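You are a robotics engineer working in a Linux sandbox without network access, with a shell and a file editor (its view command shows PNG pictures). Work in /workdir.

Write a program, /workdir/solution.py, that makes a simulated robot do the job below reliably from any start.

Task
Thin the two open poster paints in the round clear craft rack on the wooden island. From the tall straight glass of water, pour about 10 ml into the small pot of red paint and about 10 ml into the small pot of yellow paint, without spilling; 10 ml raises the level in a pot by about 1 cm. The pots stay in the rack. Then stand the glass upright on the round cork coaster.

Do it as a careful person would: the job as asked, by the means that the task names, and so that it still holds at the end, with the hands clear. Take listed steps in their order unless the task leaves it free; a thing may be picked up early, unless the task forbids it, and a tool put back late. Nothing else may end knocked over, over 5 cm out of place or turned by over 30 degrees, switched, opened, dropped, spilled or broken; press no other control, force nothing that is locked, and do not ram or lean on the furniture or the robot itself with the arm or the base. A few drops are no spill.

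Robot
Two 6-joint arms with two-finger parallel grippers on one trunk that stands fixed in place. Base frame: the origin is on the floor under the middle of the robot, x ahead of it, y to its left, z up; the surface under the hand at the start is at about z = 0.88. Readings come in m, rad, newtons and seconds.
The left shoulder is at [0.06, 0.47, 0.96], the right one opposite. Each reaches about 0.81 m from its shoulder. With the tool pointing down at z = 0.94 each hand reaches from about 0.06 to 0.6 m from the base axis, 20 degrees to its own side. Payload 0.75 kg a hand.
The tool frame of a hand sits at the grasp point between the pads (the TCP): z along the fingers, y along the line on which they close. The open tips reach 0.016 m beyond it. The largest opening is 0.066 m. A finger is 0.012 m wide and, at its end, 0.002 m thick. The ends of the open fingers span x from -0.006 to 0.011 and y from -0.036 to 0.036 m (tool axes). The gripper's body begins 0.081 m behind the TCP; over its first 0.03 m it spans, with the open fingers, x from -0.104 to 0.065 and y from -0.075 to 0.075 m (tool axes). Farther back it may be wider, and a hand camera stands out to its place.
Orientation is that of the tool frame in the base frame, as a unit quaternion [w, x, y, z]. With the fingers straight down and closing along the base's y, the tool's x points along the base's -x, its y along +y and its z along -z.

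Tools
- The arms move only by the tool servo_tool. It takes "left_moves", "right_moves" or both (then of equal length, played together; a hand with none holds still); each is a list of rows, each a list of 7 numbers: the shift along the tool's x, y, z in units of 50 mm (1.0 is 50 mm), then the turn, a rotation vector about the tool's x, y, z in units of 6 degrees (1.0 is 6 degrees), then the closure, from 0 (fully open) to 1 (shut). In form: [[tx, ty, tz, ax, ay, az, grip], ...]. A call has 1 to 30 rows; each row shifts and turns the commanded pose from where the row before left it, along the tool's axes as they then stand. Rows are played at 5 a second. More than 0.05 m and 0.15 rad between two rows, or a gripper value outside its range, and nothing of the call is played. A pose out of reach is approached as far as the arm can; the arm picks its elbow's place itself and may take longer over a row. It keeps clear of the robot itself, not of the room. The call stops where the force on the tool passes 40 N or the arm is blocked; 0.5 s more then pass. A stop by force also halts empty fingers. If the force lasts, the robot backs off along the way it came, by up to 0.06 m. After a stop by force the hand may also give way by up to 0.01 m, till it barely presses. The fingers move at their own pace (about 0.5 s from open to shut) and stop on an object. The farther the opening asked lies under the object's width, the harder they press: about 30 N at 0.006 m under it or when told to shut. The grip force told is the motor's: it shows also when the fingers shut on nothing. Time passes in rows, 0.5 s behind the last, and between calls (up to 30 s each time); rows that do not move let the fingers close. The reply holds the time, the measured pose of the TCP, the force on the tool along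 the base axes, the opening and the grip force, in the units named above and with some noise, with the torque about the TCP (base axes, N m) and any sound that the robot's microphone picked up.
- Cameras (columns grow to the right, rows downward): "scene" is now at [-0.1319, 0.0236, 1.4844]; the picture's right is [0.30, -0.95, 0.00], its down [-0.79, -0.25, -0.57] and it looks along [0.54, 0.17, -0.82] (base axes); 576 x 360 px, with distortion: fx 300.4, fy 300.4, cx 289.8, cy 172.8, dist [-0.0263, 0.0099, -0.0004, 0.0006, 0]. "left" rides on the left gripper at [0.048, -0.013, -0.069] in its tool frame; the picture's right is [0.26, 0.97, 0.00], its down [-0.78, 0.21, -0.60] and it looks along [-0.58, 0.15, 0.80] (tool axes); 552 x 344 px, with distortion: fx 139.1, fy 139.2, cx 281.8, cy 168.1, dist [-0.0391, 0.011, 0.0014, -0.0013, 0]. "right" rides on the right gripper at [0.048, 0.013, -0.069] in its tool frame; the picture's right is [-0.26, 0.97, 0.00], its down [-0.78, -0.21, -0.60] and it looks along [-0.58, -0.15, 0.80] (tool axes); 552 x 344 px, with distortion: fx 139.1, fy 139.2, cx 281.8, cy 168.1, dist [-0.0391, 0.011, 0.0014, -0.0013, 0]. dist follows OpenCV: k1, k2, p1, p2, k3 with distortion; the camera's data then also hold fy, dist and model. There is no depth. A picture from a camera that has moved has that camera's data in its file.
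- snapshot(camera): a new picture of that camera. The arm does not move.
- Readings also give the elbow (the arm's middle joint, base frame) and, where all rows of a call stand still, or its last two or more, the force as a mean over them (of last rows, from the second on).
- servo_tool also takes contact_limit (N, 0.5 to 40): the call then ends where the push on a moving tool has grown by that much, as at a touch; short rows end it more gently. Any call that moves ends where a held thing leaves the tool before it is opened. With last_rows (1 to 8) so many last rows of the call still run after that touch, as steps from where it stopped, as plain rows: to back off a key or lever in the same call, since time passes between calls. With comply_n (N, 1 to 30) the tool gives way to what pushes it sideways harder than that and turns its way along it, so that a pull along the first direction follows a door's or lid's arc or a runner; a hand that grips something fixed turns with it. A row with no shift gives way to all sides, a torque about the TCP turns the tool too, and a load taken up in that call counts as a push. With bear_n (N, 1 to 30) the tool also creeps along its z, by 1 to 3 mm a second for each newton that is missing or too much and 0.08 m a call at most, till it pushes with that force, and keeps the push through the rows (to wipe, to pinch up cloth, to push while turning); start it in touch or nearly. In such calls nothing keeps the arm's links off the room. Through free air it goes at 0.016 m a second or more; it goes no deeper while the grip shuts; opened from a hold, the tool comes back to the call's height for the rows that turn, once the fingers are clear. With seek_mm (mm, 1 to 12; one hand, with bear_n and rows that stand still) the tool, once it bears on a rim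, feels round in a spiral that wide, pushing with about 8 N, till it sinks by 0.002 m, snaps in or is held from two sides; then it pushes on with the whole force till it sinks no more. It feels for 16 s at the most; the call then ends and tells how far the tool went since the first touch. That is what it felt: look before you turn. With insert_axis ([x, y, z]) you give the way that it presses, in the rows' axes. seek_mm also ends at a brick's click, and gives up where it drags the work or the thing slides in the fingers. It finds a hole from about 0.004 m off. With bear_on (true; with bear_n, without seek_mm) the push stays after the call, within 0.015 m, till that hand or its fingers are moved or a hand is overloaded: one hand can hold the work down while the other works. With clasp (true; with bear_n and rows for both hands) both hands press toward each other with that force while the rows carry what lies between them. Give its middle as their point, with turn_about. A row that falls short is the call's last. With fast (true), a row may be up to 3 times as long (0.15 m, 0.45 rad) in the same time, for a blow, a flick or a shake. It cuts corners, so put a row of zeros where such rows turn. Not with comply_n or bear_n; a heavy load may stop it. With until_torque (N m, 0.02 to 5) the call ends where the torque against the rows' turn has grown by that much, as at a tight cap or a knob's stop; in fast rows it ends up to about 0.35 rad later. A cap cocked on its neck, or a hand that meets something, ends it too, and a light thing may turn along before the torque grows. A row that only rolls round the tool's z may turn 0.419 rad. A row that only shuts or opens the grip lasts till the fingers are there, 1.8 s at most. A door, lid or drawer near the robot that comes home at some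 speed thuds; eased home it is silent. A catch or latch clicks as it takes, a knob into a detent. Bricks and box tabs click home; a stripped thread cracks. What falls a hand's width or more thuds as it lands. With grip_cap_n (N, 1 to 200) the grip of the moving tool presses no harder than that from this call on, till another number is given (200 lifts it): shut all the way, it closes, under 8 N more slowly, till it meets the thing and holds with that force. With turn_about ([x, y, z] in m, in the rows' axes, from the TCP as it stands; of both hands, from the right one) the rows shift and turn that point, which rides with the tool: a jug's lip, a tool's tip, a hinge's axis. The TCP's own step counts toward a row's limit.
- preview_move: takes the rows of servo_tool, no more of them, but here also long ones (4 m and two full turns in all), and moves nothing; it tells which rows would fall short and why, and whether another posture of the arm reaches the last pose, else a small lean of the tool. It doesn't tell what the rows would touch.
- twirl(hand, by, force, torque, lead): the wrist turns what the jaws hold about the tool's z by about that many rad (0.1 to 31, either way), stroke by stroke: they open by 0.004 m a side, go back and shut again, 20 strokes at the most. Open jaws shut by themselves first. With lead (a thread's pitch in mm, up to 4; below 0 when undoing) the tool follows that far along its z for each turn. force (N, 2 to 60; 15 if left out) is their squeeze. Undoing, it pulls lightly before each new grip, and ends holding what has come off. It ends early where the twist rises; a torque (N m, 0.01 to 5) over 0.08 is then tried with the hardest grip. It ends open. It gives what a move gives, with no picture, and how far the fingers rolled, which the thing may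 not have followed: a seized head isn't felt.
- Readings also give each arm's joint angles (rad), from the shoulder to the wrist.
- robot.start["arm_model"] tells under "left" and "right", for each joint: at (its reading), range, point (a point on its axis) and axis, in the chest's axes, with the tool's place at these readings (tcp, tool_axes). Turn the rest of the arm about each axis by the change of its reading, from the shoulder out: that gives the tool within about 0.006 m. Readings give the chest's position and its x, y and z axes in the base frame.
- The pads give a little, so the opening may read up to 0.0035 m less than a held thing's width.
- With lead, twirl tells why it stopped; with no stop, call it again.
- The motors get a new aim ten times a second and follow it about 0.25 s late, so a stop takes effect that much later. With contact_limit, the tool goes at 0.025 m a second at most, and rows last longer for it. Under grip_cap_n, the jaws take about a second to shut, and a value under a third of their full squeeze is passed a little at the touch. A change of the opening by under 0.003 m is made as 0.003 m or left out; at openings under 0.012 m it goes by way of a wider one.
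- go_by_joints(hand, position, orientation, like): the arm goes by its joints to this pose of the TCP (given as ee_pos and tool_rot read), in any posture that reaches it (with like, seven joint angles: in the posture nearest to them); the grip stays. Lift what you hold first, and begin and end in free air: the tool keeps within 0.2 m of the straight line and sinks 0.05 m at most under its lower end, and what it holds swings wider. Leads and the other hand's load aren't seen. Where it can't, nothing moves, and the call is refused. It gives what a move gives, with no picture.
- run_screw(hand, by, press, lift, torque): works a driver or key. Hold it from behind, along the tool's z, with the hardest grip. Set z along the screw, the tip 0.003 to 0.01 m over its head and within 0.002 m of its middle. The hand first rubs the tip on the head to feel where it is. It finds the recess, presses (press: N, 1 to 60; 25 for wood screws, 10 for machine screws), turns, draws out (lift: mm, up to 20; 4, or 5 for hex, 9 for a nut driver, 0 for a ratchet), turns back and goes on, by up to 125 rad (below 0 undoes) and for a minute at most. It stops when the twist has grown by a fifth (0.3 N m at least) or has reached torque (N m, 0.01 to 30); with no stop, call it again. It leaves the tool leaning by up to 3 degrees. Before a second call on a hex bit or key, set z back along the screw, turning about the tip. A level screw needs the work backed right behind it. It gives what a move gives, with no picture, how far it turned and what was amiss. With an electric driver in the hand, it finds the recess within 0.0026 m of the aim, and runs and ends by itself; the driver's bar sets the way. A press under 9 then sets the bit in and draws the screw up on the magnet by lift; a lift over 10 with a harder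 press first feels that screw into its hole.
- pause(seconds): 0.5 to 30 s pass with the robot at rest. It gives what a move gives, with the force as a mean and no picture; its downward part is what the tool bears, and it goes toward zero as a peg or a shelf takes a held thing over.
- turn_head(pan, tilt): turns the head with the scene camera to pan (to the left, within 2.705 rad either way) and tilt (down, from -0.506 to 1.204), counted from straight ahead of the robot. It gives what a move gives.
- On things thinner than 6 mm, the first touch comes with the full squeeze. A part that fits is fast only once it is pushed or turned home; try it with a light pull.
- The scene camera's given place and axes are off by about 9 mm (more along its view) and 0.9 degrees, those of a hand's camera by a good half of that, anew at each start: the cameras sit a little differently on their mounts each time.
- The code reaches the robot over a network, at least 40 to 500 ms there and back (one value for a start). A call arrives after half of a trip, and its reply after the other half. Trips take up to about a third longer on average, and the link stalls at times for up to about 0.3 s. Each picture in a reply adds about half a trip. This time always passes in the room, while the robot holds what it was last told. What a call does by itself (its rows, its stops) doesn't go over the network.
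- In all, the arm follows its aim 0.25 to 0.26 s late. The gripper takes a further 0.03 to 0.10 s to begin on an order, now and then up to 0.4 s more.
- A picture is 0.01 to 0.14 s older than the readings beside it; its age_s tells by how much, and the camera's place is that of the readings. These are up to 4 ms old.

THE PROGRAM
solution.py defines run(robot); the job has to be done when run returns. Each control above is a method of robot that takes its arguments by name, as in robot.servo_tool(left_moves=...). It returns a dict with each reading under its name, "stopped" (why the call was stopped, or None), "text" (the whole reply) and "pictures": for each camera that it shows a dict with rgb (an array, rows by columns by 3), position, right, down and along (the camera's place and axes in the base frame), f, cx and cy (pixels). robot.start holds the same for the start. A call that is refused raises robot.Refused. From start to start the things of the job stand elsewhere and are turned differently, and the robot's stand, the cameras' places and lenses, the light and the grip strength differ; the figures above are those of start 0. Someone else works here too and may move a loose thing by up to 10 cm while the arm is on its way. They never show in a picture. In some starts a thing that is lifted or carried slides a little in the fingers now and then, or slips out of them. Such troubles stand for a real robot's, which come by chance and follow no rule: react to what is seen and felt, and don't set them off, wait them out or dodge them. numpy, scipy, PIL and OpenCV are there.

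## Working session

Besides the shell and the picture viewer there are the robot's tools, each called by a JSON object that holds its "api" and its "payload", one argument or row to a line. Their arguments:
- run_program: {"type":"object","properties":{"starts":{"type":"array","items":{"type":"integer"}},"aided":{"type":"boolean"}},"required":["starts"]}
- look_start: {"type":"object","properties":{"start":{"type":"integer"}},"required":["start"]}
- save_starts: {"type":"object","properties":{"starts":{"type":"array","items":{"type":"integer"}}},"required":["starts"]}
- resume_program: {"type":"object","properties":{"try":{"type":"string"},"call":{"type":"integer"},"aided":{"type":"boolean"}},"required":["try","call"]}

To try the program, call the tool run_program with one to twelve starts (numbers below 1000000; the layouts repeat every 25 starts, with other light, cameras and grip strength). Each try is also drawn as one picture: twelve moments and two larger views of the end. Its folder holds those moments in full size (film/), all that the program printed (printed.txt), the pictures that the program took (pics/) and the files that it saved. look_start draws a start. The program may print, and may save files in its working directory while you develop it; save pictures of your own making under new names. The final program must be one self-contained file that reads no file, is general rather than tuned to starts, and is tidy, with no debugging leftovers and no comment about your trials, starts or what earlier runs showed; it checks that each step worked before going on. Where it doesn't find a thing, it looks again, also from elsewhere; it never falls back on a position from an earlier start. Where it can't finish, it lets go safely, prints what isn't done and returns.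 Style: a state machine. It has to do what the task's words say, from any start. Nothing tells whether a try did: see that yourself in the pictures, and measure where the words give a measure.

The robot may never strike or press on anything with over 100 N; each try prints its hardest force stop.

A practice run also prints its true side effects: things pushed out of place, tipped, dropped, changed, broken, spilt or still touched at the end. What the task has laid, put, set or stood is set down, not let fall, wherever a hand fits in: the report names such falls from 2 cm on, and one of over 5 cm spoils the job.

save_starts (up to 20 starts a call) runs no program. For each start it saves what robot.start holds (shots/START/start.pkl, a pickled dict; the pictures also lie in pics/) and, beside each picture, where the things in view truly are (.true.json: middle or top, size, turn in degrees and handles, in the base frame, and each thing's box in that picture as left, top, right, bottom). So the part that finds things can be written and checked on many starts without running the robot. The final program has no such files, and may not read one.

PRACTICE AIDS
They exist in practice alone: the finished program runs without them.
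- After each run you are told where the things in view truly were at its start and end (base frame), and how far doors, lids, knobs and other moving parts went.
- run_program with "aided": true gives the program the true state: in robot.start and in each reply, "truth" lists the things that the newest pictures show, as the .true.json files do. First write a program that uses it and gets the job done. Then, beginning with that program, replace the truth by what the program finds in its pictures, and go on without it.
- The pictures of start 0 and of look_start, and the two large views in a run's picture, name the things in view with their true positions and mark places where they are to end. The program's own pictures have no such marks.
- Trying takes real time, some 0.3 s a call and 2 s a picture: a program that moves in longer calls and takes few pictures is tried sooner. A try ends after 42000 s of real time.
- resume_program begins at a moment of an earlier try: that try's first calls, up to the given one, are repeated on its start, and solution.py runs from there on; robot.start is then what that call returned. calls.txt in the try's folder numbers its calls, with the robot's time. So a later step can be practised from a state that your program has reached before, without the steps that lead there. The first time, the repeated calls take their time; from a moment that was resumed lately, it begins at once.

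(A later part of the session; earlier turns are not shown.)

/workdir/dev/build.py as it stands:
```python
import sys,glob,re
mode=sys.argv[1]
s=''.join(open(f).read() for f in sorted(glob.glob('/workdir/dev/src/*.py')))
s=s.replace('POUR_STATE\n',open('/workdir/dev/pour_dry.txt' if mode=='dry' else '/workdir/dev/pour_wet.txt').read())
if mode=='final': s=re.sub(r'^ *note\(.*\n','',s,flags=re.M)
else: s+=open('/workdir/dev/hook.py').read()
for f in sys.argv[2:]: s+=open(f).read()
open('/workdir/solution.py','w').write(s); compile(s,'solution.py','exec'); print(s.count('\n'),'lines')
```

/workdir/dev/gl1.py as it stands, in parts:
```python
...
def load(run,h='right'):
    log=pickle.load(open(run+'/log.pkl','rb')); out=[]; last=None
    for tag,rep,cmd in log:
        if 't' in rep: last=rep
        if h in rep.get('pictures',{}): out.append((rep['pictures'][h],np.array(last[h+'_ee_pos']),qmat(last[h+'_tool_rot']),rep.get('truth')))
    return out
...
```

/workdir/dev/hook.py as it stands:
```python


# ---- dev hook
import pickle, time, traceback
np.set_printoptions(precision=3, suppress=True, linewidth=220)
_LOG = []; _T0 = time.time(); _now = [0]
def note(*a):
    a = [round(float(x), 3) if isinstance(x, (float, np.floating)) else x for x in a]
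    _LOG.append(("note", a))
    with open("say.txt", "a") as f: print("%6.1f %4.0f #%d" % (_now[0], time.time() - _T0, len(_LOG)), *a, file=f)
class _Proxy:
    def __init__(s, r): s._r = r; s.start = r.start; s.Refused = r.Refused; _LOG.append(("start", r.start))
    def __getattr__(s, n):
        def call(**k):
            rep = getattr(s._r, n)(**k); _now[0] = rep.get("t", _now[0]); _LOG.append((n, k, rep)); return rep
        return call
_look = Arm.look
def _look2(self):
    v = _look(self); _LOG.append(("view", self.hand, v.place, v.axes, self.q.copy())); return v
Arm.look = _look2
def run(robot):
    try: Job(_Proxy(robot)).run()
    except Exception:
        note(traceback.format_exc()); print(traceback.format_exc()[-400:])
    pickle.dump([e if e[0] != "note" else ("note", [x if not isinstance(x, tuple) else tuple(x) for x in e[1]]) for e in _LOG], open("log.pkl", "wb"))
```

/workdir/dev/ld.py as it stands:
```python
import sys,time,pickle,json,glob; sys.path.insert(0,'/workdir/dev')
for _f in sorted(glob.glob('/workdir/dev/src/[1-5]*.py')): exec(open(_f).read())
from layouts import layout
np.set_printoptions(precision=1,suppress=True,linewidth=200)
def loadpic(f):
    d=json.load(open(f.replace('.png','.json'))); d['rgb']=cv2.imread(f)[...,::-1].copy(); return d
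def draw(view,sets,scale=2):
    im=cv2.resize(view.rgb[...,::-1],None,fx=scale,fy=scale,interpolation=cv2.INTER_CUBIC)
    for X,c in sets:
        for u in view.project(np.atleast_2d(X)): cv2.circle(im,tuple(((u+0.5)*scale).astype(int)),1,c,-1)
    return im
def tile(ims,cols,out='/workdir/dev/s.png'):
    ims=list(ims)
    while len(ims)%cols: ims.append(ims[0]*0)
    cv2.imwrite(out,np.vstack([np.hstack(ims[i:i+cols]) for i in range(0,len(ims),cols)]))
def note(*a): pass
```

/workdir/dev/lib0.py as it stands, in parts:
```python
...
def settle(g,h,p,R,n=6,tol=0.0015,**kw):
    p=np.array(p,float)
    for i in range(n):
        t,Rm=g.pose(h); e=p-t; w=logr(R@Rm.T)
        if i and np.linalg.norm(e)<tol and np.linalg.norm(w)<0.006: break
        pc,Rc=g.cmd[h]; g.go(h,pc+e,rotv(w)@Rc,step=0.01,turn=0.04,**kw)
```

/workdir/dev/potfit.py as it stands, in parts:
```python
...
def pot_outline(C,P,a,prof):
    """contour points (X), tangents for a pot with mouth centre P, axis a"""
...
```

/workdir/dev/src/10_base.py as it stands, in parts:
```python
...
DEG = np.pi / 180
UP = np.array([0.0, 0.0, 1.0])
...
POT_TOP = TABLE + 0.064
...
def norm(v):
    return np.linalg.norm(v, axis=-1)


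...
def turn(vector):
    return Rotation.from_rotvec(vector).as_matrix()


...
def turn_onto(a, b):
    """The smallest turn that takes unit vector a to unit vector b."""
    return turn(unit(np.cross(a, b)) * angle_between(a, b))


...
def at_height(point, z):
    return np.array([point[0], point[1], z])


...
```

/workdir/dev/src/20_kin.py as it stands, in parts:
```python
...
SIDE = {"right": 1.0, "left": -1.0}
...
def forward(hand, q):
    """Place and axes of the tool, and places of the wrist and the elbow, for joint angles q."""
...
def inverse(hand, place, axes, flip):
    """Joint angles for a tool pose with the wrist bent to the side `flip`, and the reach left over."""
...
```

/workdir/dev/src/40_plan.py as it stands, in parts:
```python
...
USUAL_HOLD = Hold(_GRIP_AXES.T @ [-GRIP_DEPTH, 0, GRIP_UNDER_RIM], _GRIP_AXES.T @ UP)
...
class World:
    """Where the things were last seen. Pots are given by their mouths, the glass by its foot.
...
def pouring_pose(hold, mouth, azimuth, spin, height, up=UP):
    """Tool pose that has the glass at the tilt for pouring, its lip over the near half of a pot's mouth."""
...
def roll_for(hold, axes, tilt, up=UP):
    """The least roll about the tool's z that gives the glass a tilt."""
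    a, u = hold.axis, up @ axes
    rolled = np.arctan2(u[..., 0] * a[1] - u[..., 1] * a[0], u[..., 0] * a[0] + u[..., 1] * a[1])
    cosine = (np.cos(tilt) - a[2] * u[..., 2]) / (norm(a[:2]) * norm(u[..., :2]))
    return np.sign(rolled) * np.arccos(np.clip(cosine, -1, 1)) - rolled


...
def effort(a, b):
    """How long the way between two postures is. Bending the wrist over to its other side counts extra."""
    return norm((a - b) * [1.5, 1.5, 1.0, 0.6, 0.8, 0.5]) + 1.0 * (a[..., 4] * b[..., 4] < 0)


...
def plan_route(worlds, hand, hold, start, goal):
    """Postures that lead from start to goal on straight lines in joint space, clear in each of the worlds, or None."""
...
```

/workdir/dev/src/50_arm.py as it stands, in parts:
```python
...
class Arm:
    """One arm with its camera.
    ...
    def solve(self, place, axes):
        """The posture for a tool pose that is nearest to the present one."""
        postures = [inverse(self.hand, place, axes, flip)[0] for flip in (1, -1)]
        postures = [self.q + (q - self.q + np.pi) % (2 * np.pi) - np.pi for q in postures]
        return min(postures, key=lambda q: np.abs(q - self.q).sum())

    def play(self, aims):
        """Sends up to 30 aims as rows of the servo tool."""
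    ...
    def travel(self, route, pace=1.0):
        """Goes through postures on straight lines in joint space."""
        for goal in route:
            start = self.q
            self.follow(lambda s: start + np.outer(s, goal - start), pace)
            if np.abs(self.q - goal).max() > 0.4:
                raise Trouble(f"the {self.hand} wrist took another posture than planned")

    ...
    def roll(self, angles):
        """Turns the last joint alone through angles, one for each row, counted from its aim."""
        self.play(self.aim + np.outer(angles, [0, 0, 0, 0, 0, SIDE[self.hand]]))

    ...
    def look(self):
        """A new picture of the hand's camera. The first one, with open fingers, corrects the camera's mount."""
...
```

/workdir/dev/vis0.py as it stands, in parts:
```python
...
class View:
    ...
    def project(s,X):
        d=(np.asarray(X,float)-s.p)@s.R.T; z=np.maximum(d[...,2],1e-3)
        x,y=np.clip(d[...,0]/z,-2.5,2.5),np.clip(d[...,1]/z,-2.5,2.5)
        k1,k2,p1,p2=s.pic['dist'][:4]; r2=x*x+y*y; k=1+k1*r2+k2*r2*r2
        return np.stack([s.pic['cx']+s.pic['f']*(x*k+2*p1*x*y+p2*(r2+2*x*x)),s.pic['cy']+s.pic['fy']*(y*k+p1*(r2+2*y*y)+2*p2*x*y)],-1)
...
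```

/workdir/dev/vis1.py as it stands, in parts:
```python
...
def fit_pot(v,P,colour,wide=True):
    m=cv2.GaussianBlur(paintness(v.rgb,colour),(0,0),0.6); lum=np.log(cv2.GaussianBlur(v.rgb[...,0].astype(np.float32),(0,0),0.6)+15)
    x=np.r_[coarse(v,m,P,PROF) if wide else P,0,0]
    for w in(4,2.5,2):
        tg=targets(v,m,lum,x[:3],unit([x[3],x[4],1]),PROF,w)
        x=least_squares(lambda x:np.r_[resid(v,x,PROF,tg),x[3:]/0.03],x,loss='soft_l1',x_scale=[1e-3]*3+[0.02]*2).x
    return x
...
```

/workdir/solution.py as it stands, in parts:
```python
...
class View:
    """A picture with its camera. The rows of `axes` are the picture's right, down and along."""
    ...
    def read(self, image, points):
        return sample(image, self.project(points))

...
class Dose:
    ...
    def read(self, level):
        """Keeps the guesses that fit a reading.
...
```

```bash
cd /workdir; cp dev/solution_040.py solution.py; cat runs/055*/printed.txt runs/056*/printed.txt
```

```text
0 [396.2  15.  989.8] [3.4, 2.9, -5.9] [0.355, 0.011, 0.974] 74 lip at 77: 18.4 []
1 [396.2  15.  989.8] [0.7, 1.5, -3.9] [0.355, 0.011, 0.974] 74 lip at 77: 18.4 []
2 [396.3  15.1 990.1] [2.3, 2.9, -3.0] [0.355, 0.011, 0.974] 74 lip at 77: 18.4 []
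3 [396.3  15.1 990.3] [2.1, 1.6, -2.1] [0.355, 0.011, 0.975] 74 lip at 77: 19.4 []
4 [396.6  15.3 990.9] [2.7, 1.9, -2.6] [0.355, 0.011, 0.975] 74 lip at 77: 19.4 []
5 [396.4  15.2 990.5] [2.6, 2.5, -0.3] [0.355, 0.011, 0.975] 74 lip at 77: 19.4 []
6 [396.6  15.4 991. ] [2.5, 3.0, -1.0] [0.355, 0.011, 0.975] 74 lip at 77: 19.4 []
7 [395.9  15.1 990.4] [4.8, 4.7, -0.2] [0.355, 0.011, 0.974] 73 lip at 77: 19.0 []
8 [396.1  15.3 990.9] [3.2, 2.2, 1.6] [0.355, 0.011, 0.974] 73 lip at 77: 19.0 []
9 [395.9  15.2 989.9] [-1.9, -0.3, 1.6] [0.355, 0.011, 0.972] 73 lip at 77: 17.0 []
10 [396.2  15.3 988. ] [-1.0, 0.5, 0.6] [0.355, 0.011, 0.971] 73 lip at 77: 16.0 []
11 [396.   15.3 985.9] [0.6, 0.1, 2.3] [0.355, 0.011, 0.969] 73 lip at 77: 14.0 []
12 [396.1  15.3 984.9] [-0.2, -0.1, 1.2] [0.355, 0.011, 0.968] 73 lip at 77: 13.0 []
13 [396.4  15.5 983. ] [0.3, 0.2, 1.9] [0.355, 0.011, 0.966] 73 lip at 77: 11.0 []
0 [345.6 133.2 969.2] [-3.0, -0.6, -6.1] [0.34, 0.14, 0.968] 72 lip at 77: 13.6 [([0.53, 0.094, 0.928], None, None)]
1 [346.1 133.  969.7] [-0.7, 0.4, -4.4] [0.34, 0.14, 0.968] 72 lip at 77: 13.6 []
2 [346.4 132.8 970.1] [2.6, -0.9, -1.4] [0.341, 0.14, 0.968] 72 lip at 77: 13.6 []
3 [346.3 132.8 970.2] [0.5, 1.4, 1.1] [0.341, 0.139, 0.968] 72 lip at 77: 13.6 []
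4 [346.5 132.7 969.7] [-1.7, 0.1, 0.5] [0.341, 0.139, 0.968] 71 lip at 77: 14.2 []
5 [347.7 133.1 968.5] [-0.3, -0.4, 3.1] [0.342, 0.139, 0.966] 71 lip at 77: 12.2 []
6 [347.6 133.2 965.8] [-1.5, -0.4, 3.5] [0.342, 0.139, 0.964] 71 lip at 77: 10.2 []
7 [348.1 133.  965.6] [2.3, -1.5, 4.6] [0.342, 0.139, 0.963] 71 lip at 77: 9.2 []
8 [348.4 132.9 962.9] [2.2, -1.9, 2.5] [0.342, 0.139, 0.961] 71 lip at 77: 7.2 []
9 [348.2 132.9 962.4] [0.5, -0.8, 4.9] [0.342, 0.139, 0.96] 71 lip at 77: 6.2 []
10 [348.2 132.6 962.2] [-0.3, 1.1, 5.4] [0.342, 0.139, 0.96] 71 lip at 77: 6.2 []
11 [347.3 131.9 962.3] [-2.3, 1.3, 8.4] [0.342, 0.138, 0.96] 71 lip at 77: 6.2 []
12 [347.  131.7 961.6] [-3.9, 2.7, 10.7] [0.342, 0.138, 0.96] 71 lip at 77: 6.2 []
13 [346.5 130.8 962.4] [-5.1, 3.9, 11.7] [0.342, 0.137, 0.96] 71 lip at 77: 6.2 []
```

```bash
cd /workdir/dev; cat > x_side.py <<'EOF'


def run(robot):
    right = Arm(robot, "right"); right.grip = 1.0
    sign = np.sign(roll_for(USUAL_HOLD, right.axes, 88 * DEG))
    robot.start["pictures"]["left"] = robot.snapshot(camera="left")["pictures"]["left"]
    arm = Arm(robot, "left")
    w = World({"red": np.array([0.424, 0.158, POT_TOP]), "yellow": np.array([0.439, 0.02, POT_TOP])}, 0.0)
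    place, axes = pouring_pose(USUAL_HOLD, np.array([0.35, 0.2, 0.95]), 50 * DEG, SIDE["left"] * 80 * DEG, 0.015)
    place = np.array([0.345, 0.185, 1.0])
    q = min((inverse("left", place + 0.1 * UP, axes, f)[0] for f in (1, -1)), key=lambda q: effort(arm.q, q))
    arm.travel(plan_route((w,), "left", None, arm.q, q))
    for z in (1.02, 0.975):
        arm.settle(at_height(place, z), axes, tries=2)
        arm.look()
    right.roll(sign * np.linspace(0, 10, 7)[1:] * DEG)
    for k in range(10):
        p, A = forward("right", right.aim)[:2]
        right.play(np.array([right.solve(p - s * (5 if k < 3 else 1) * UP, A) for s in (0.0005, 0.001, 0.0015, 0.002)]))
        r = robot.snapshot(camera="right"); f = robot.pause(seconds=0.5)["right_ft_force"]
        T = r["truth"]; T = T["things"] if isinstance(T, dict) and "things" in T else T
        if isinstance(T, dict): T = sum((v["things"] if isinstance(v, dict) else v for v in T.values()), [])
        g = [t for t in T if t["name"] == "tall glass"][0]; t = g["tilt"] * DEG
        print(k, np.round(right.place * 1e3, 1), f, g["centre"], g["tilt"], "lip at 77: %.1f" % (1e3 * (g["centre"][2] + 0.035 * np.cos(t) - 0.0212 - 0.944)))
    arm.look()
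EOF
python build.py final x_side.py
```

```text
1793 lines
```

{"api": "resume_program", "payload": {
  "try": "040_start238",
  "call": 176,
  "aided": true
}}

```text
start 238: the program ran to its end; ended at 374 s after 42 calls; force stops 0; side effects: highball tipped; highball is still touched; caddy is still touched; picture: runs/057_start238/film.png
truly, at the start (base frame, m): tall glass middle [0.379, -0.195, 0.955], turned 18.0 degrees; poster paint pot middle [0.424, 0.158, 0.92], turned -90.0 degrees; poster paint pot middle [0.439, 0.02, 0.92], turned -90.0 degrees; coaster middle [0.634, -0.211, 0.883], turned -128.0 degrees; paint pot lid middle [0.408, 0.11, 0.951], turned -90.0 degrees; paint pot lid middle [0.415, 0.063, 0.951], turned -90.0 degrees; paint pot lid middle [0.456, 0.08, 0.951], turned -90.0 degrees; poster paint pot middle [0.408, 0.11, 0.92], turned -90.0 degrees; glue cap middle [0.516, 0.12, 1.029], turned -90.0 degrees; poster paint pot middle [0.415, 0.063, 0.92], turned -90.0 degrees; glue cap middle [0.51, 0.188, 1.029], turned -90.0 degrees; wooden craft stick middle [0.489, 0.027, 0.983], turned -90.0 degrees; wooden craft stick middle [0.5, 0.026, 0.983], turned -90.0 degrees; poster paint pot middle [0.456, 0.08, 0.92], turned -90.0 degrees; wooden craft stick middle [0.511, 0.025, 0.984], turned -90.0 degrees; glue cap middle [0.546, 0.081, 1.023], turned -90.0 degrees
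truly, at the end (base frame, m): tall glass middle [0.353, 0.013, 0.961], turned -76.0 degrees; poster paint pot middle [0.426, 0.16, 0.92], turned -91.0 degrees; poster paint pot middle [0.438, 0.023, 0.92], turned -91.0 degrees; coaster middle [0.634, -0.211, 0.883], turned -128.0 degrees; paint pot lid middle [0.415, 0.066, 0.951], turned -91.0 degrees; poster paint pot middle [0.415, 0.066, 0.92], turned -91.0 degrees; paint pot lid middle [0.457, 0.082, 0.951], turned -91.0 degrees; paint pot lid middle [0.409, 0.113, 0.951], turned -91.0 degrees; wooden craft stick middle [0.488, 0.029, 0.982], turned -91.0 degrees; poster paint pot middle [0.457, 0.082, 0.92], turned -91.0 degrees; poster paint pot middle [0.409, 0.113, 0.92], turned -91.0 degrees; wooden craft stick middle [0.499, 0.027, 0.983], turned -91.0 degrees; wooden craft stick middle [0.51, 0.026, 0.984], turned -91.0 degrees; art brush middle [0.51, -0.016, 0.967], turned -91.0 degrees; wooden craft stick middle [0.521, 0.025, 0.984], turned -91.0 degrees; paint pot lid middle [0.3, 0.3, 0.886], turned -90.0 degrees
0 [396.4  15.3 994.4] [3.3, 2.5, 1.2] [0.355, 0.011, 0.978] 74 lip at 77: 22.4
1 [396.2  15.2 988.4] [1.8, 0.8, 2.3] [0.355, 0.011, 0.971] 74 lip at 77: 15.4
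2 [396.2  15.2 977.6] [0.9, 0.4, 2.8] [0.355, 0.011, 0.962] 74 lip at 77: 6.4
3 [396.3  15.2 977.7] [-0.9, 0.1, 3.4] [0.354, 0.011, 0.962] 74 lip at 77: 6.4
4 [395.4  16.  977.9] [-2.6, -1.7, 5.5] [0.354, 0.012, 0.961] 74 lip at 77: 5.4
5 [395.1  16.  977.6] [-6.5, -5.6, 5.8] [0.354, 0.012, 0.961] 74 lip at 77: 5.4
6 [395.4  16.2 977.1] [-5.8, -5.3, 6.8] [0.354, 0.012, 0.961] 74 lip at 77: 5.4
7 [395.1  16.4 978.2] [-9.5, -7.0, 7.0] [0.354, 0.012, 0.961] 74 lip at 77: 5.4
8 [395.1  16.6 977.7] [-7.7, -5.6, 7.4] [0.353, 0.013, 0.961] 74 lip at 77: 5.4
9 [395.1  16.8 977.3] [-8.7, -6.7, 9.8] [0.353, 0.013, 0.961] 74 lip at 77: 5.4
```

```bash
cd /workdir; cp dev/solution_040.py solution.py; ls runs/057*/pics | grep png | tr '\n' ' '; cd dev; cat > wallv2.py <<'EOF'
import sys; a=sys.argv[1:]; sys.argv=['x']
exec(open('/workdir/dev/ld.py').read())
F=sorted(glob.glob('/workdir/runs/057*/pics/*_left.png')); print(F)
ims=[draw(View(loadpic(f)),[],2.5) for f in F[-3:-1]]
tile(ims,1)
EOF
python wallv2.py
```

```text
212_right.png 213_left.png 221_left.png 223_left.png 226_right.png 229_right.png 232_right.png 236_right.png 239_right.png 242_right.png 245_right.png 248_right.png 251_right.png 255_right.png 257_left.png ['/workdir/runs/057_start238/pics/213_left.png', '/workdir/runs/057_start238/pics/221_left.png', '/workdir/runs/057_start238/pics/223_left.png', '/workdir/runs/057_start238/pics/257_left.png']
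```

View /workdir/dev/s.png

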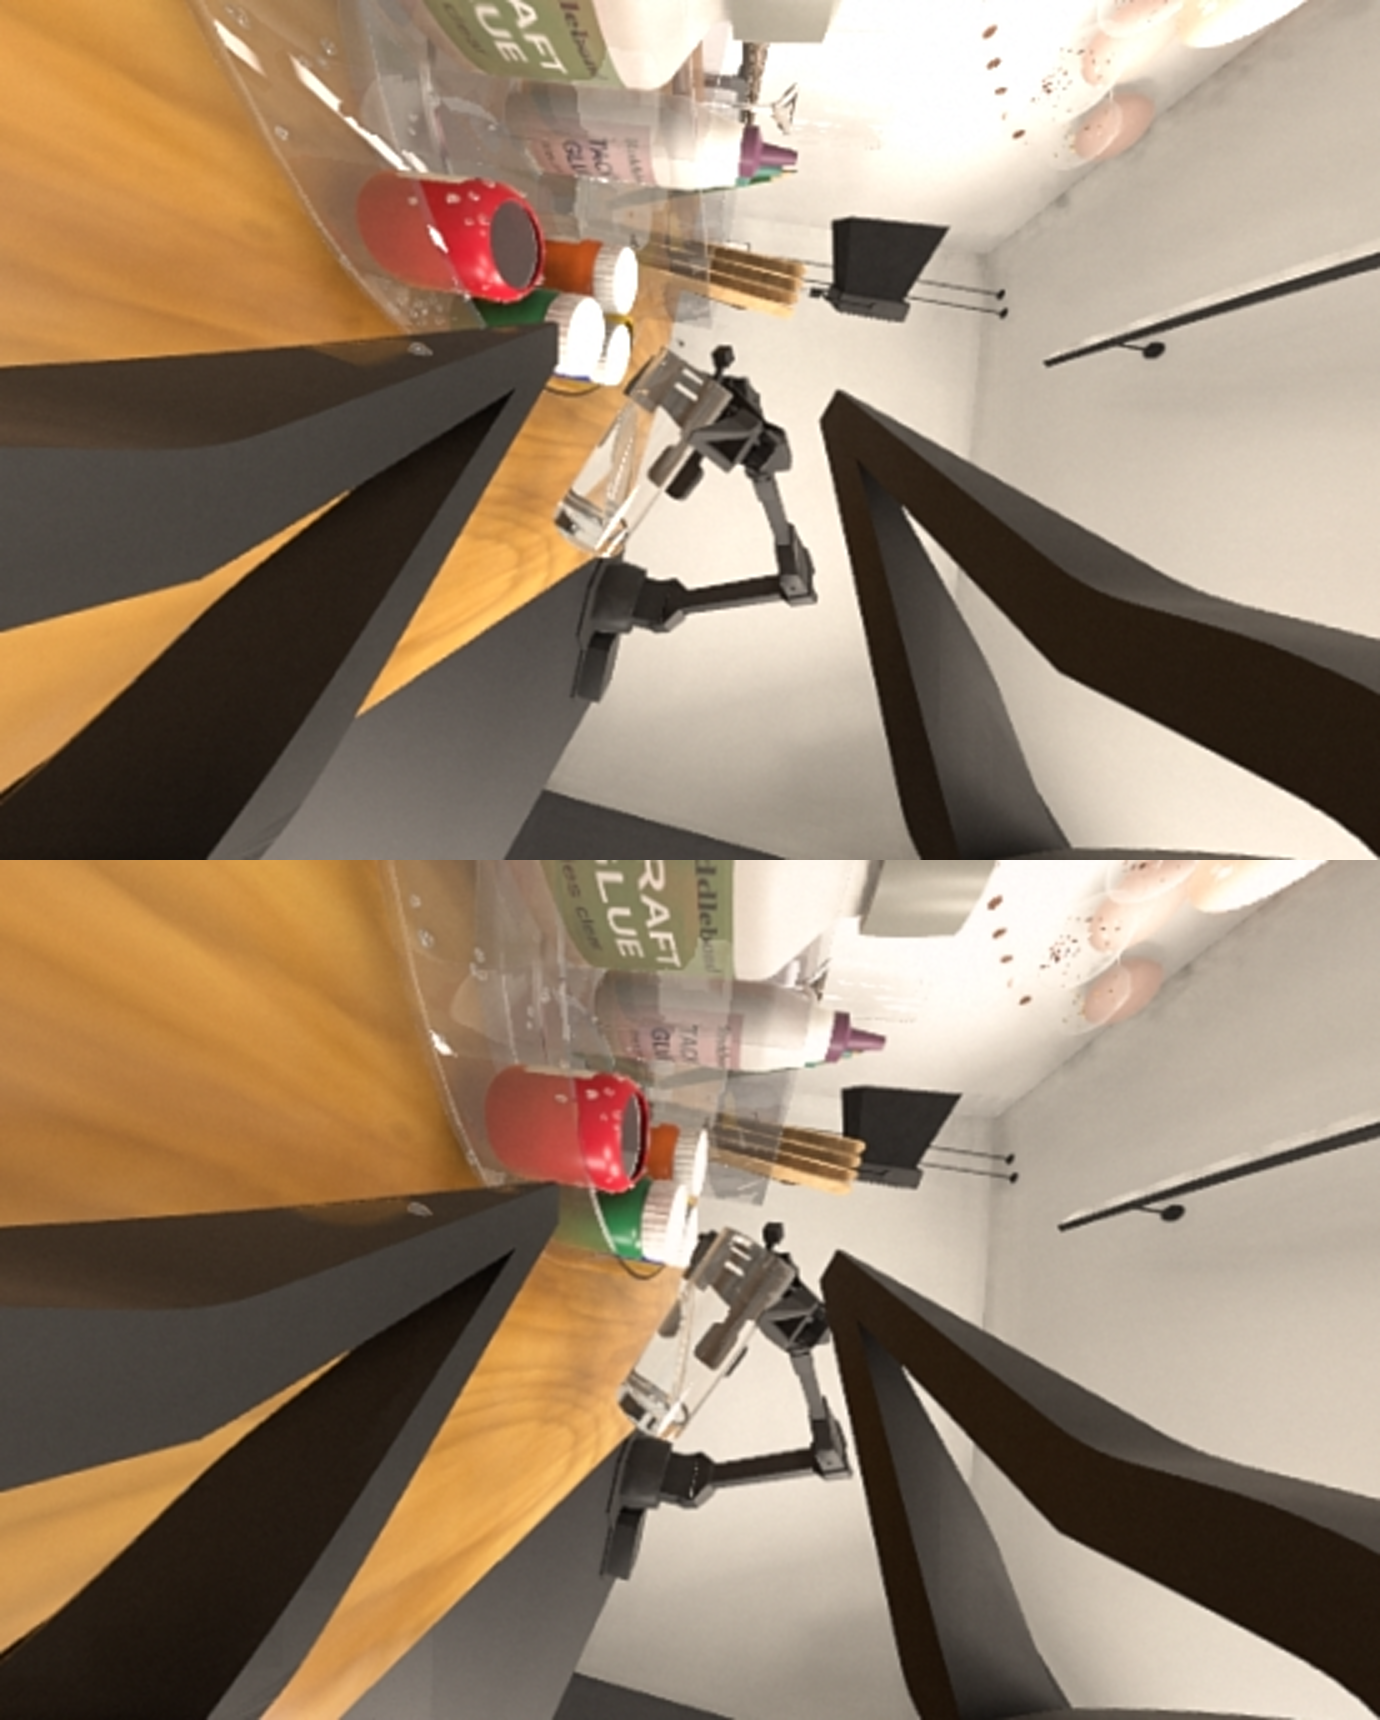

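```bash
cd /workdir/dev; cat > wallv3.py <<'EOF'
import sys; a=sys.argv[1:]; sys.argv=['x']
exec(open('/workdir/dev/ld.py').read())
red=np.array([0.424,0.158,0.944]); piv=np.array([0.516,0.100,0])
PTS={221:dict(edge=[(413,180),(432,222),(450,260),(465,290)],lids={(0.456,0.080):(624,279),(0.408,0.110):(582,333),(0.415,0.063):(618,352)}),
     223:dict(edge=[(573,1080-860),(579,1125-860),(586,1175-860),(595,1215-860),(607,1250-860)],lids={(0.456,0.080):(702,1160-860),(0.408,0.110):(680,1218-860)})}
ims=[]; V=[]
for n,D in PTS.items():
    v=View(loadpic('/workdir/runs/057_start238/pics/%d_left.png'%n))
    m,ax,s=fit_pot(v,'red',red,UP,0.03); m,ax,s=fit_pot(v,'red',m,ax); print(m*1e3,ax/DEG,s)
    P=pot_outline(v.place,m,ax)[0]; uv=v.project(P); T=turn_onto(ax,UP); P0=red+(P-m)@T.T
    L=np.array([[*k,0.957] for k in D['lids']]); lu=np.array(list(D['lids'].values()))/2.5-0.5
    def W(x,X): return red+(X-red)@turn(x[3:]).T+x[:3]
    x=least_squares(lambda x:np.r_[0.4*(v.project(W(x,P0))-uv).ravel(),(v.project(W(x,L))-lu).ravel()],np.zeros(6)); print(x.x*1e3,x.fun[-6:]); x=x.x
    V.append((v,x,np.array(D['edge'])/2.5-0.5))
def res(p):
    out=[]
    for v,x,e in V:
        t=np.linspace(1.8,3.6,1500); C=np.c_[piv[0]+p[0]*np.cos(t),piv[1]+p[0]*np.sin(t),p[1]+0*t]; u=v.project(W(x,C))
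        out+=[norm(u-k).min() for k in e]
    return np.array(out)
for r in(0.132,0.135,0.138,0.141,0.144):
    z=min(np.arange(0.92,0.945,0.0002),key=lambda z:(res((r,z))**2).sum()); print(r,round(z,4),res((r,z)))
EOF
python wallv3.py
```

```text
[398.6 149.9 932.6] [ 0.9 -1.8 57.3] 0.6170212765957447
[-25.2  -8.5 -11.9  55.7  27.1 -39.2] [-0.3 -0.6  2.6  0.4  0.1 -1.1]
[395.6 142.5 933.2] [ 2.1 -2.1 57.2] 0.6595744680851063
[-28.5 -15.2 -10.7  25.   39.6 -35.8] [-0.1 -0.2 -0.3 -1.1  0.3 -0.1]
0.132 0.9332 [0.7 0.1 0.3 0.1 2.9 1.7 0.6 2.6 4.9]
0.135 0.9354 [0.1 0.9 1.1 0.7 2.2 1.2 1.  2.7 4.5]
0.138 0.9378 [0.6 1.5 1.7 1.4 1.3 0.4 1.6 3.  4.3]
0.141 0.94 [1.5 2.3 2.6 2.3 0.5 0.3 2.  3.2 4.1]
0.144 0.9424 [2.2 3.  3.3 3.1 0.6 1.2 2.8 3.7 4.1]
```

```bash
cd /workdir/dev; cat hook.py | head -50; ls -la ../runs/033_start141 ../runs/034_start* | head -30; grep -c cycle ../runs/03[2-4]*/printed.txt | head -5
```

```text
# ---- dev hook
import pickle, time, traceback
np.set_printoptions(precision=3, suppress=True, linewidth=220)
_LOG = []; _T0 = time.time(); _now = [0]
def note(*a):
    a = [round(float(x), 3) if isinstance(x, (float, np.floating)) else x for x in a]
    _LOG.append(("note", a))
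    with open("say.txt", "a") as f: print("%6.1f %4.0f #%d" % (_now[0], time.time() - _T0, len(_LOG)), *a, file=f)
class _Proxy:
    def __init__(s, r): s._r = r; s.start = r.start; s.Refused = r.Refused; _LOG.append(("start", r.start))
    def __getattr__(s, n):
        def call(**k):
            rep = getattr(s._r, n)(**k); _now[0] = rep.get("t", _now[0]); _LOG.append((n, k, rep)); return rep
        return call
_look = Arm.look
def _look2(self):
    v = _look(self); _LOG.append(("view", self.hand, v.place, v.axes, self.q.copy())); return v
Arm.look = _look2
def run(robot):
    try: Job(_Proxy(robot)).run()
    except Exception:
        note(traceback.format_exc()); print(traceback.format_exc()[-400:])
    pickle.dump([e if e[0] != "note" else ("note", [x if not isinstance(x, tuple) else tuple(x) for x in e[1]]) for e in _LOG], open("log.pkl", "wb"))
../runs/033_start141:
total 20420
drwxr-xr-x   2 agent agent     4096 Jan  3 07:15 .
drwxr-xr-x 244 agent agent    12288 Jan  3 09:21 ..
-rw-r--r--   1 agent agent     1470 Jan  1  1970 calls.txt
-rw-r--r--   1 agent agent  1545532 Jan  1  1970 film.png
-rw-r--r--   1 agent agent 19225628 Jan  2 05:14 log.pkl
-rw-r--r--   1 agent agent      117 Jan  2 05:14 printed.txt
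-rw-r--r--   1 agent agent    13102 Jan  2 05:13 say.txt
-rw-r--r--   1 agent agent    93180 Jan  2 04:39 solution.py

../runs/034_start200:
total 1668
drwxr-xr-x   2 agent agent    4096 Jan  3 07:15 .
drwxr-xr-x 244 agent agent   12288 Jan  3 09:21 ..
-rw-r--r--   1 agent agent    4746 Jan  1  1970 calls.txt
-rw-r--r--   1 agent agent 1586065 Jan  1  1970 film.png
-rw-r--r--   1 agent agent     181 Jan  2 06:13 printed.txt
-rw-r--r--   1 agent agent   87137 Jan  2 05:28 solution.py

../runs/034_start201:
total 1628
drwxr-xr-x   2 agent agent    4096 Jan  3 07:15 .
drwxr-xr-x 244 agent agent   12288 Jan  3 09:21 ..
-rw-r--r--   1 agent agent    5235 Jan  1  1970 calls.txt
-rw-r--r--   1 agent agent 1546447 Jan  1  1970 film.png
-rw-r--r--   1 agent agent     133 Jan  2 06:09 printed.txt
-rw-r--r--   1 agent agent   87137 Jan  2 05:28 solution.py

../runs/034_start202:
../runs/032_start141/printed.txt:0
../runs/032_start142/printed.txt:0
../runs/032_start143/printed.txt:0
../runs/032_start144/printed.txt:0
../runs/032_start145/printed.txt:0
```

```bash
cd /workdir/dev; cat > mz.py <<'EOF'
import re,glob,sys,numpy as np
for f in sorted(sum((glob.glob('/workdir/runs/%s*/say.txt'%p) for p in sys.argv[1:]),[])):
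    out=f[14:26]; 
    for l in open(f):
        w=l.split()
        if len(w)<4: continue
        arr=lambda: [float(x) for x in re.findall(r'\[([^\]]*)\]',l)[-1].split()]
        if w[3]=='way' and len(w)>7: way=' \n   az %.0f sp %.0f h %.0f:'%(float(w[4]),float(w[5]),float(w[6])*1e3); k=0
        if w[3]=='miss':
            if k==0: out+=way
            k+=1
            if k>2: out+=' %.1f'%arr()[2]
        if w[3]=='borne': out+=' BORNE'
        if w[3]=='cycle': out+=(' | ' if k else ' ')+'%.0f'%arr()[2]+('*' if float(w[9])>0.45 else ''); k=0
    print(out.replace('\n','',1))
EOF
python mz.py 032 033
```

```text
032_start141    az 12 sp -75 h 18: 8.9 -0.5 | -0 0 1 1 1* 1* 0* 1* 2*
032_start142    az 12 sp -80 h 24: 9.5 -1.2 | -1 -0 -0 1* 0* 1* 1* 3*
032_start143    az 4 sp 75 h 18: 8.5 1.4 | 2 2 3 2* 3* 2* 3*
032_start144    az 8 sp 75 h 15: 10.5 0.7 | 0 1 0 0* 1* 0*
032_start145    az 8 sp 70 h 12: 8.6 -2.3 0.3 | 1 1 1 2* 2* 2* 2* 3* 2* 3* 2* 1*
032_start146    az 0 sp -70 h 12: 8.7 0.1 0.0 | 0 0 0 0* 1* 1*
032_start147    az 16 sp -75 h 18: 8.7 1.1 | 1 1 1 2* 1* 1* 3*
032_start149    az 12 sp -75 h 24: 6.4 0.2 | -1 -0 -0 1* 3* -2* -2* -3*
032_start152    az 8 sp -70 h 18: 7.3 -0.1 | 0 1 1 1 1* 1* 1* 2* 3*
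032_start155    az 4 sp 75 h 15: 7.3 0.9 | 1 1 2* 2* 3* 3* 2*
032_start156    az 0 sp 75 h 15: 10.2 0.1 | 1 2 2 2* 3* 3* 3* 3* 3*
032_start181    az 0 sp 75 h 15: 9.7 0.5 | 1 1 1* 2* 2* 1* 2* 1*
033_start141    az 4 sp 70 h 15: 9.9 -0.1 | -0 -0 -0 -0* 0* 1* 1* 1* 1* 2* 1* 1*
033_start142    az 4 sp 75 h 15: 8.8 -1.5 | -2 -2 -2 -1 -1* -1* -0* -0* -0*
033_start143    az -72 sp 75 h 18: 5.7 -2.4 -3.1 -0.4 | 1 2 1 3* 2* 2* 3* 4* 1*
033_start144    az -68 sp 75 h 18: 6.5 -0.9 -0.9 | 1 1* 1* 1* 1* 1* 2* 2* 3*
033_start145    az -72 sp 70 h 18: 7.4 2.0 | 4 4 4 4 -1 -1* -0* 1* 1* 1* 1* 2*
033_start146    az 4 sp 75 h 15: 9.7 -1.6 | -2 -1 -0 -1 -0* -0* -0* -0* -0* -1*
033_start147    az 0 sp 75 h 18: 8.5 -0.9 | -1 -0 -0 1 1* 1* 1* 1* 2* 2* 2*
033_start149    az 92 sp -75 h 15: 10.8 -0.1 | 0 1 1 2 2* 2* 3*
033_start152    az 8 sp 80 h 12: 8.4 0.3 -4.2 3.4 | 3 3 2 3 2* 2* 3* 4* 3* 3* 3* 4*
033_start155    az 16 sp -75 h 18: 8.6 0.2 | -1 0 0 1 1* 1* 1* 2* 2*
033_start156    az -4 sp -70 h 15: 9.4 1.1 -1.2 -0.9 | -2 -1 -2 -1 -1 -1 -1* -1* -0*
033_start181    az -4 sp -70 h 15: 9.8 0.4 | 1 1 1 1 1* 1* 2* 1* 2* 1*
```

```bash
cd /workdir/dev; cat > mz2.py <<'EOF'
import pickle,glob,sys,numpy as np
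D=np.pi/180; E=[]
for f in sorted(sum((glob.glob('/workdir/runs/%s*/log.pkl'%p) for p in sys.argv[1:]),[])):
    try: L=pickle.load(open(f,'rb'))
    except Exception as e: print(f,e); continue
    R={}
    for e in L:
        if e[0]=='snapshot': T=e[2].get('truth')
        if e[0]!='note': continue
        a=e[1]
        if a[0]=='way' and len(a)>4: h=a[3]*1e3; az=a[1]*D
        if a[0]=='hold': u=a[1]@a[2]*D*1e-3
        if a[0]=='cycle' and T:
            T=T['things'] if isinstance(T,dict) and 'things' in T else T
            g=[t for t in T if t['name']=='tall glass'][0]; t=g['tilt']*D; c=np.array(g['centre'])
            lip=c[:2]+0.085*np.array([np.cos(az),np.sin(az)])
            p=min((np.array(x['centre'])[:2] for x in T if x['name']=='poster paint pot'),key=lambda p:np.linalg.norm(p-lip))
            R.setdefault(a[1],[]).append((h+a[-1][2],1e3*(c[2]+(0.075-u)*np.cos(t)+u*np.cos(77*D)-0.031*np.sin(77*D)-0.944),a[-2],g['tilt'],
               1e3*((0.075-u)*np.sin(t)+u*np.sin(77*D)+0.031*np.cos(77*D)-np.linalg.norm(p-c[:2]))))
    for k,r in R.items(): m=np.mean(r,0); E.append(m); print(f[14:26],k,'measured %.1f true %.1f tilt %.1f true %.1f ahead %.1f'%tuple(m))
E=np.array(E); print((E[:,1]-E[:,0]).mean(),(E[:,1]-E[:,0]).std(),E[:,1].mean())
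EOF
python mz2.py 032 033
```

```text
032_start141 red measured 18.8 true 18.2 tilt 65.8 true 66.0 ahead -5.2
032_start142 red measured 24.4 true 23.1 tilt 65.7 true 65.9 ahead -4.8
032_start143 yellow measured 20.4 true 20.2 tilt 66.1 true 66.9 ahead -6.3
032_start144 yellow measured 15.3 true 15.7 tilt 66.0 true 66.0 ahead -5.7
032_start145 yellow measured 13.8 true 13.8 tilt 65.8 true 66.2 ahead -7.0
032_start146 red measured 12.4 true 11.9 tilt 65.5 true 65.8 ahead -5.4
032_start147 red measured 19.2 true 18.1 tilt 65.8 true 66.3 ahead -5.6
032_start149 red measured 23.4 true 22.1 tilt 65.6 true 66.1 ahead -5.2
032_start152 red measured 19.1 true 16.4 tilt 66.1 true 65.7 ahead -8.0
032_start155 yellow measured 16.9 true 17.2 tilt 66.0 true 66.3 ahead -6.9
032_start156 yellow measured 17.3 true 16.8 tilt 66.1 true 66.9 ahead -4.4
032_start181 yellow measured 16.5 true 17.3 tilt 65.9 true 67.0 ahead -3.9
033_start141 yellow measured 15.6 true 15.8 tilt 66.2 true 67.4 ahead -5.0
033_start142 yellow measured 13.9 true 13.6 tilt 65.8 true 65.7 ahead -6.1
033_start143 red measured 20.2 true 18.7 tilt 65.8 true 66.0 ahead -5.9
033_start144 red measured 19.3 true 19.3 tilt 65.9 true 66.9 ahead -3.8
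033_start145 red measured 19.7 true 17.4 tilt 66.1 true 65.9 ahead -5.5
033_start146 yellow measured 14.3 true 15.1 tilt 66.0 true 65.2 ahead -5.5
033_start147 yellow measured 19.0 true 18.3 tilt 66.0 true 65.8 ahead -4.4
033_start152 yellow measured 15.0 true 13.4 tilt 66.2 true 64.9 ahead -6.5
033_start155 red measured 18.9 true 17.9 tilt 66.2 true 66.0 ahead -7.7
033_start181 red measured 16.3 true 15.6 tilt 65.9 true 65.9 ahead -6.1
-0.6298821942233079 0.9014626704372054 17.079501781475763
```

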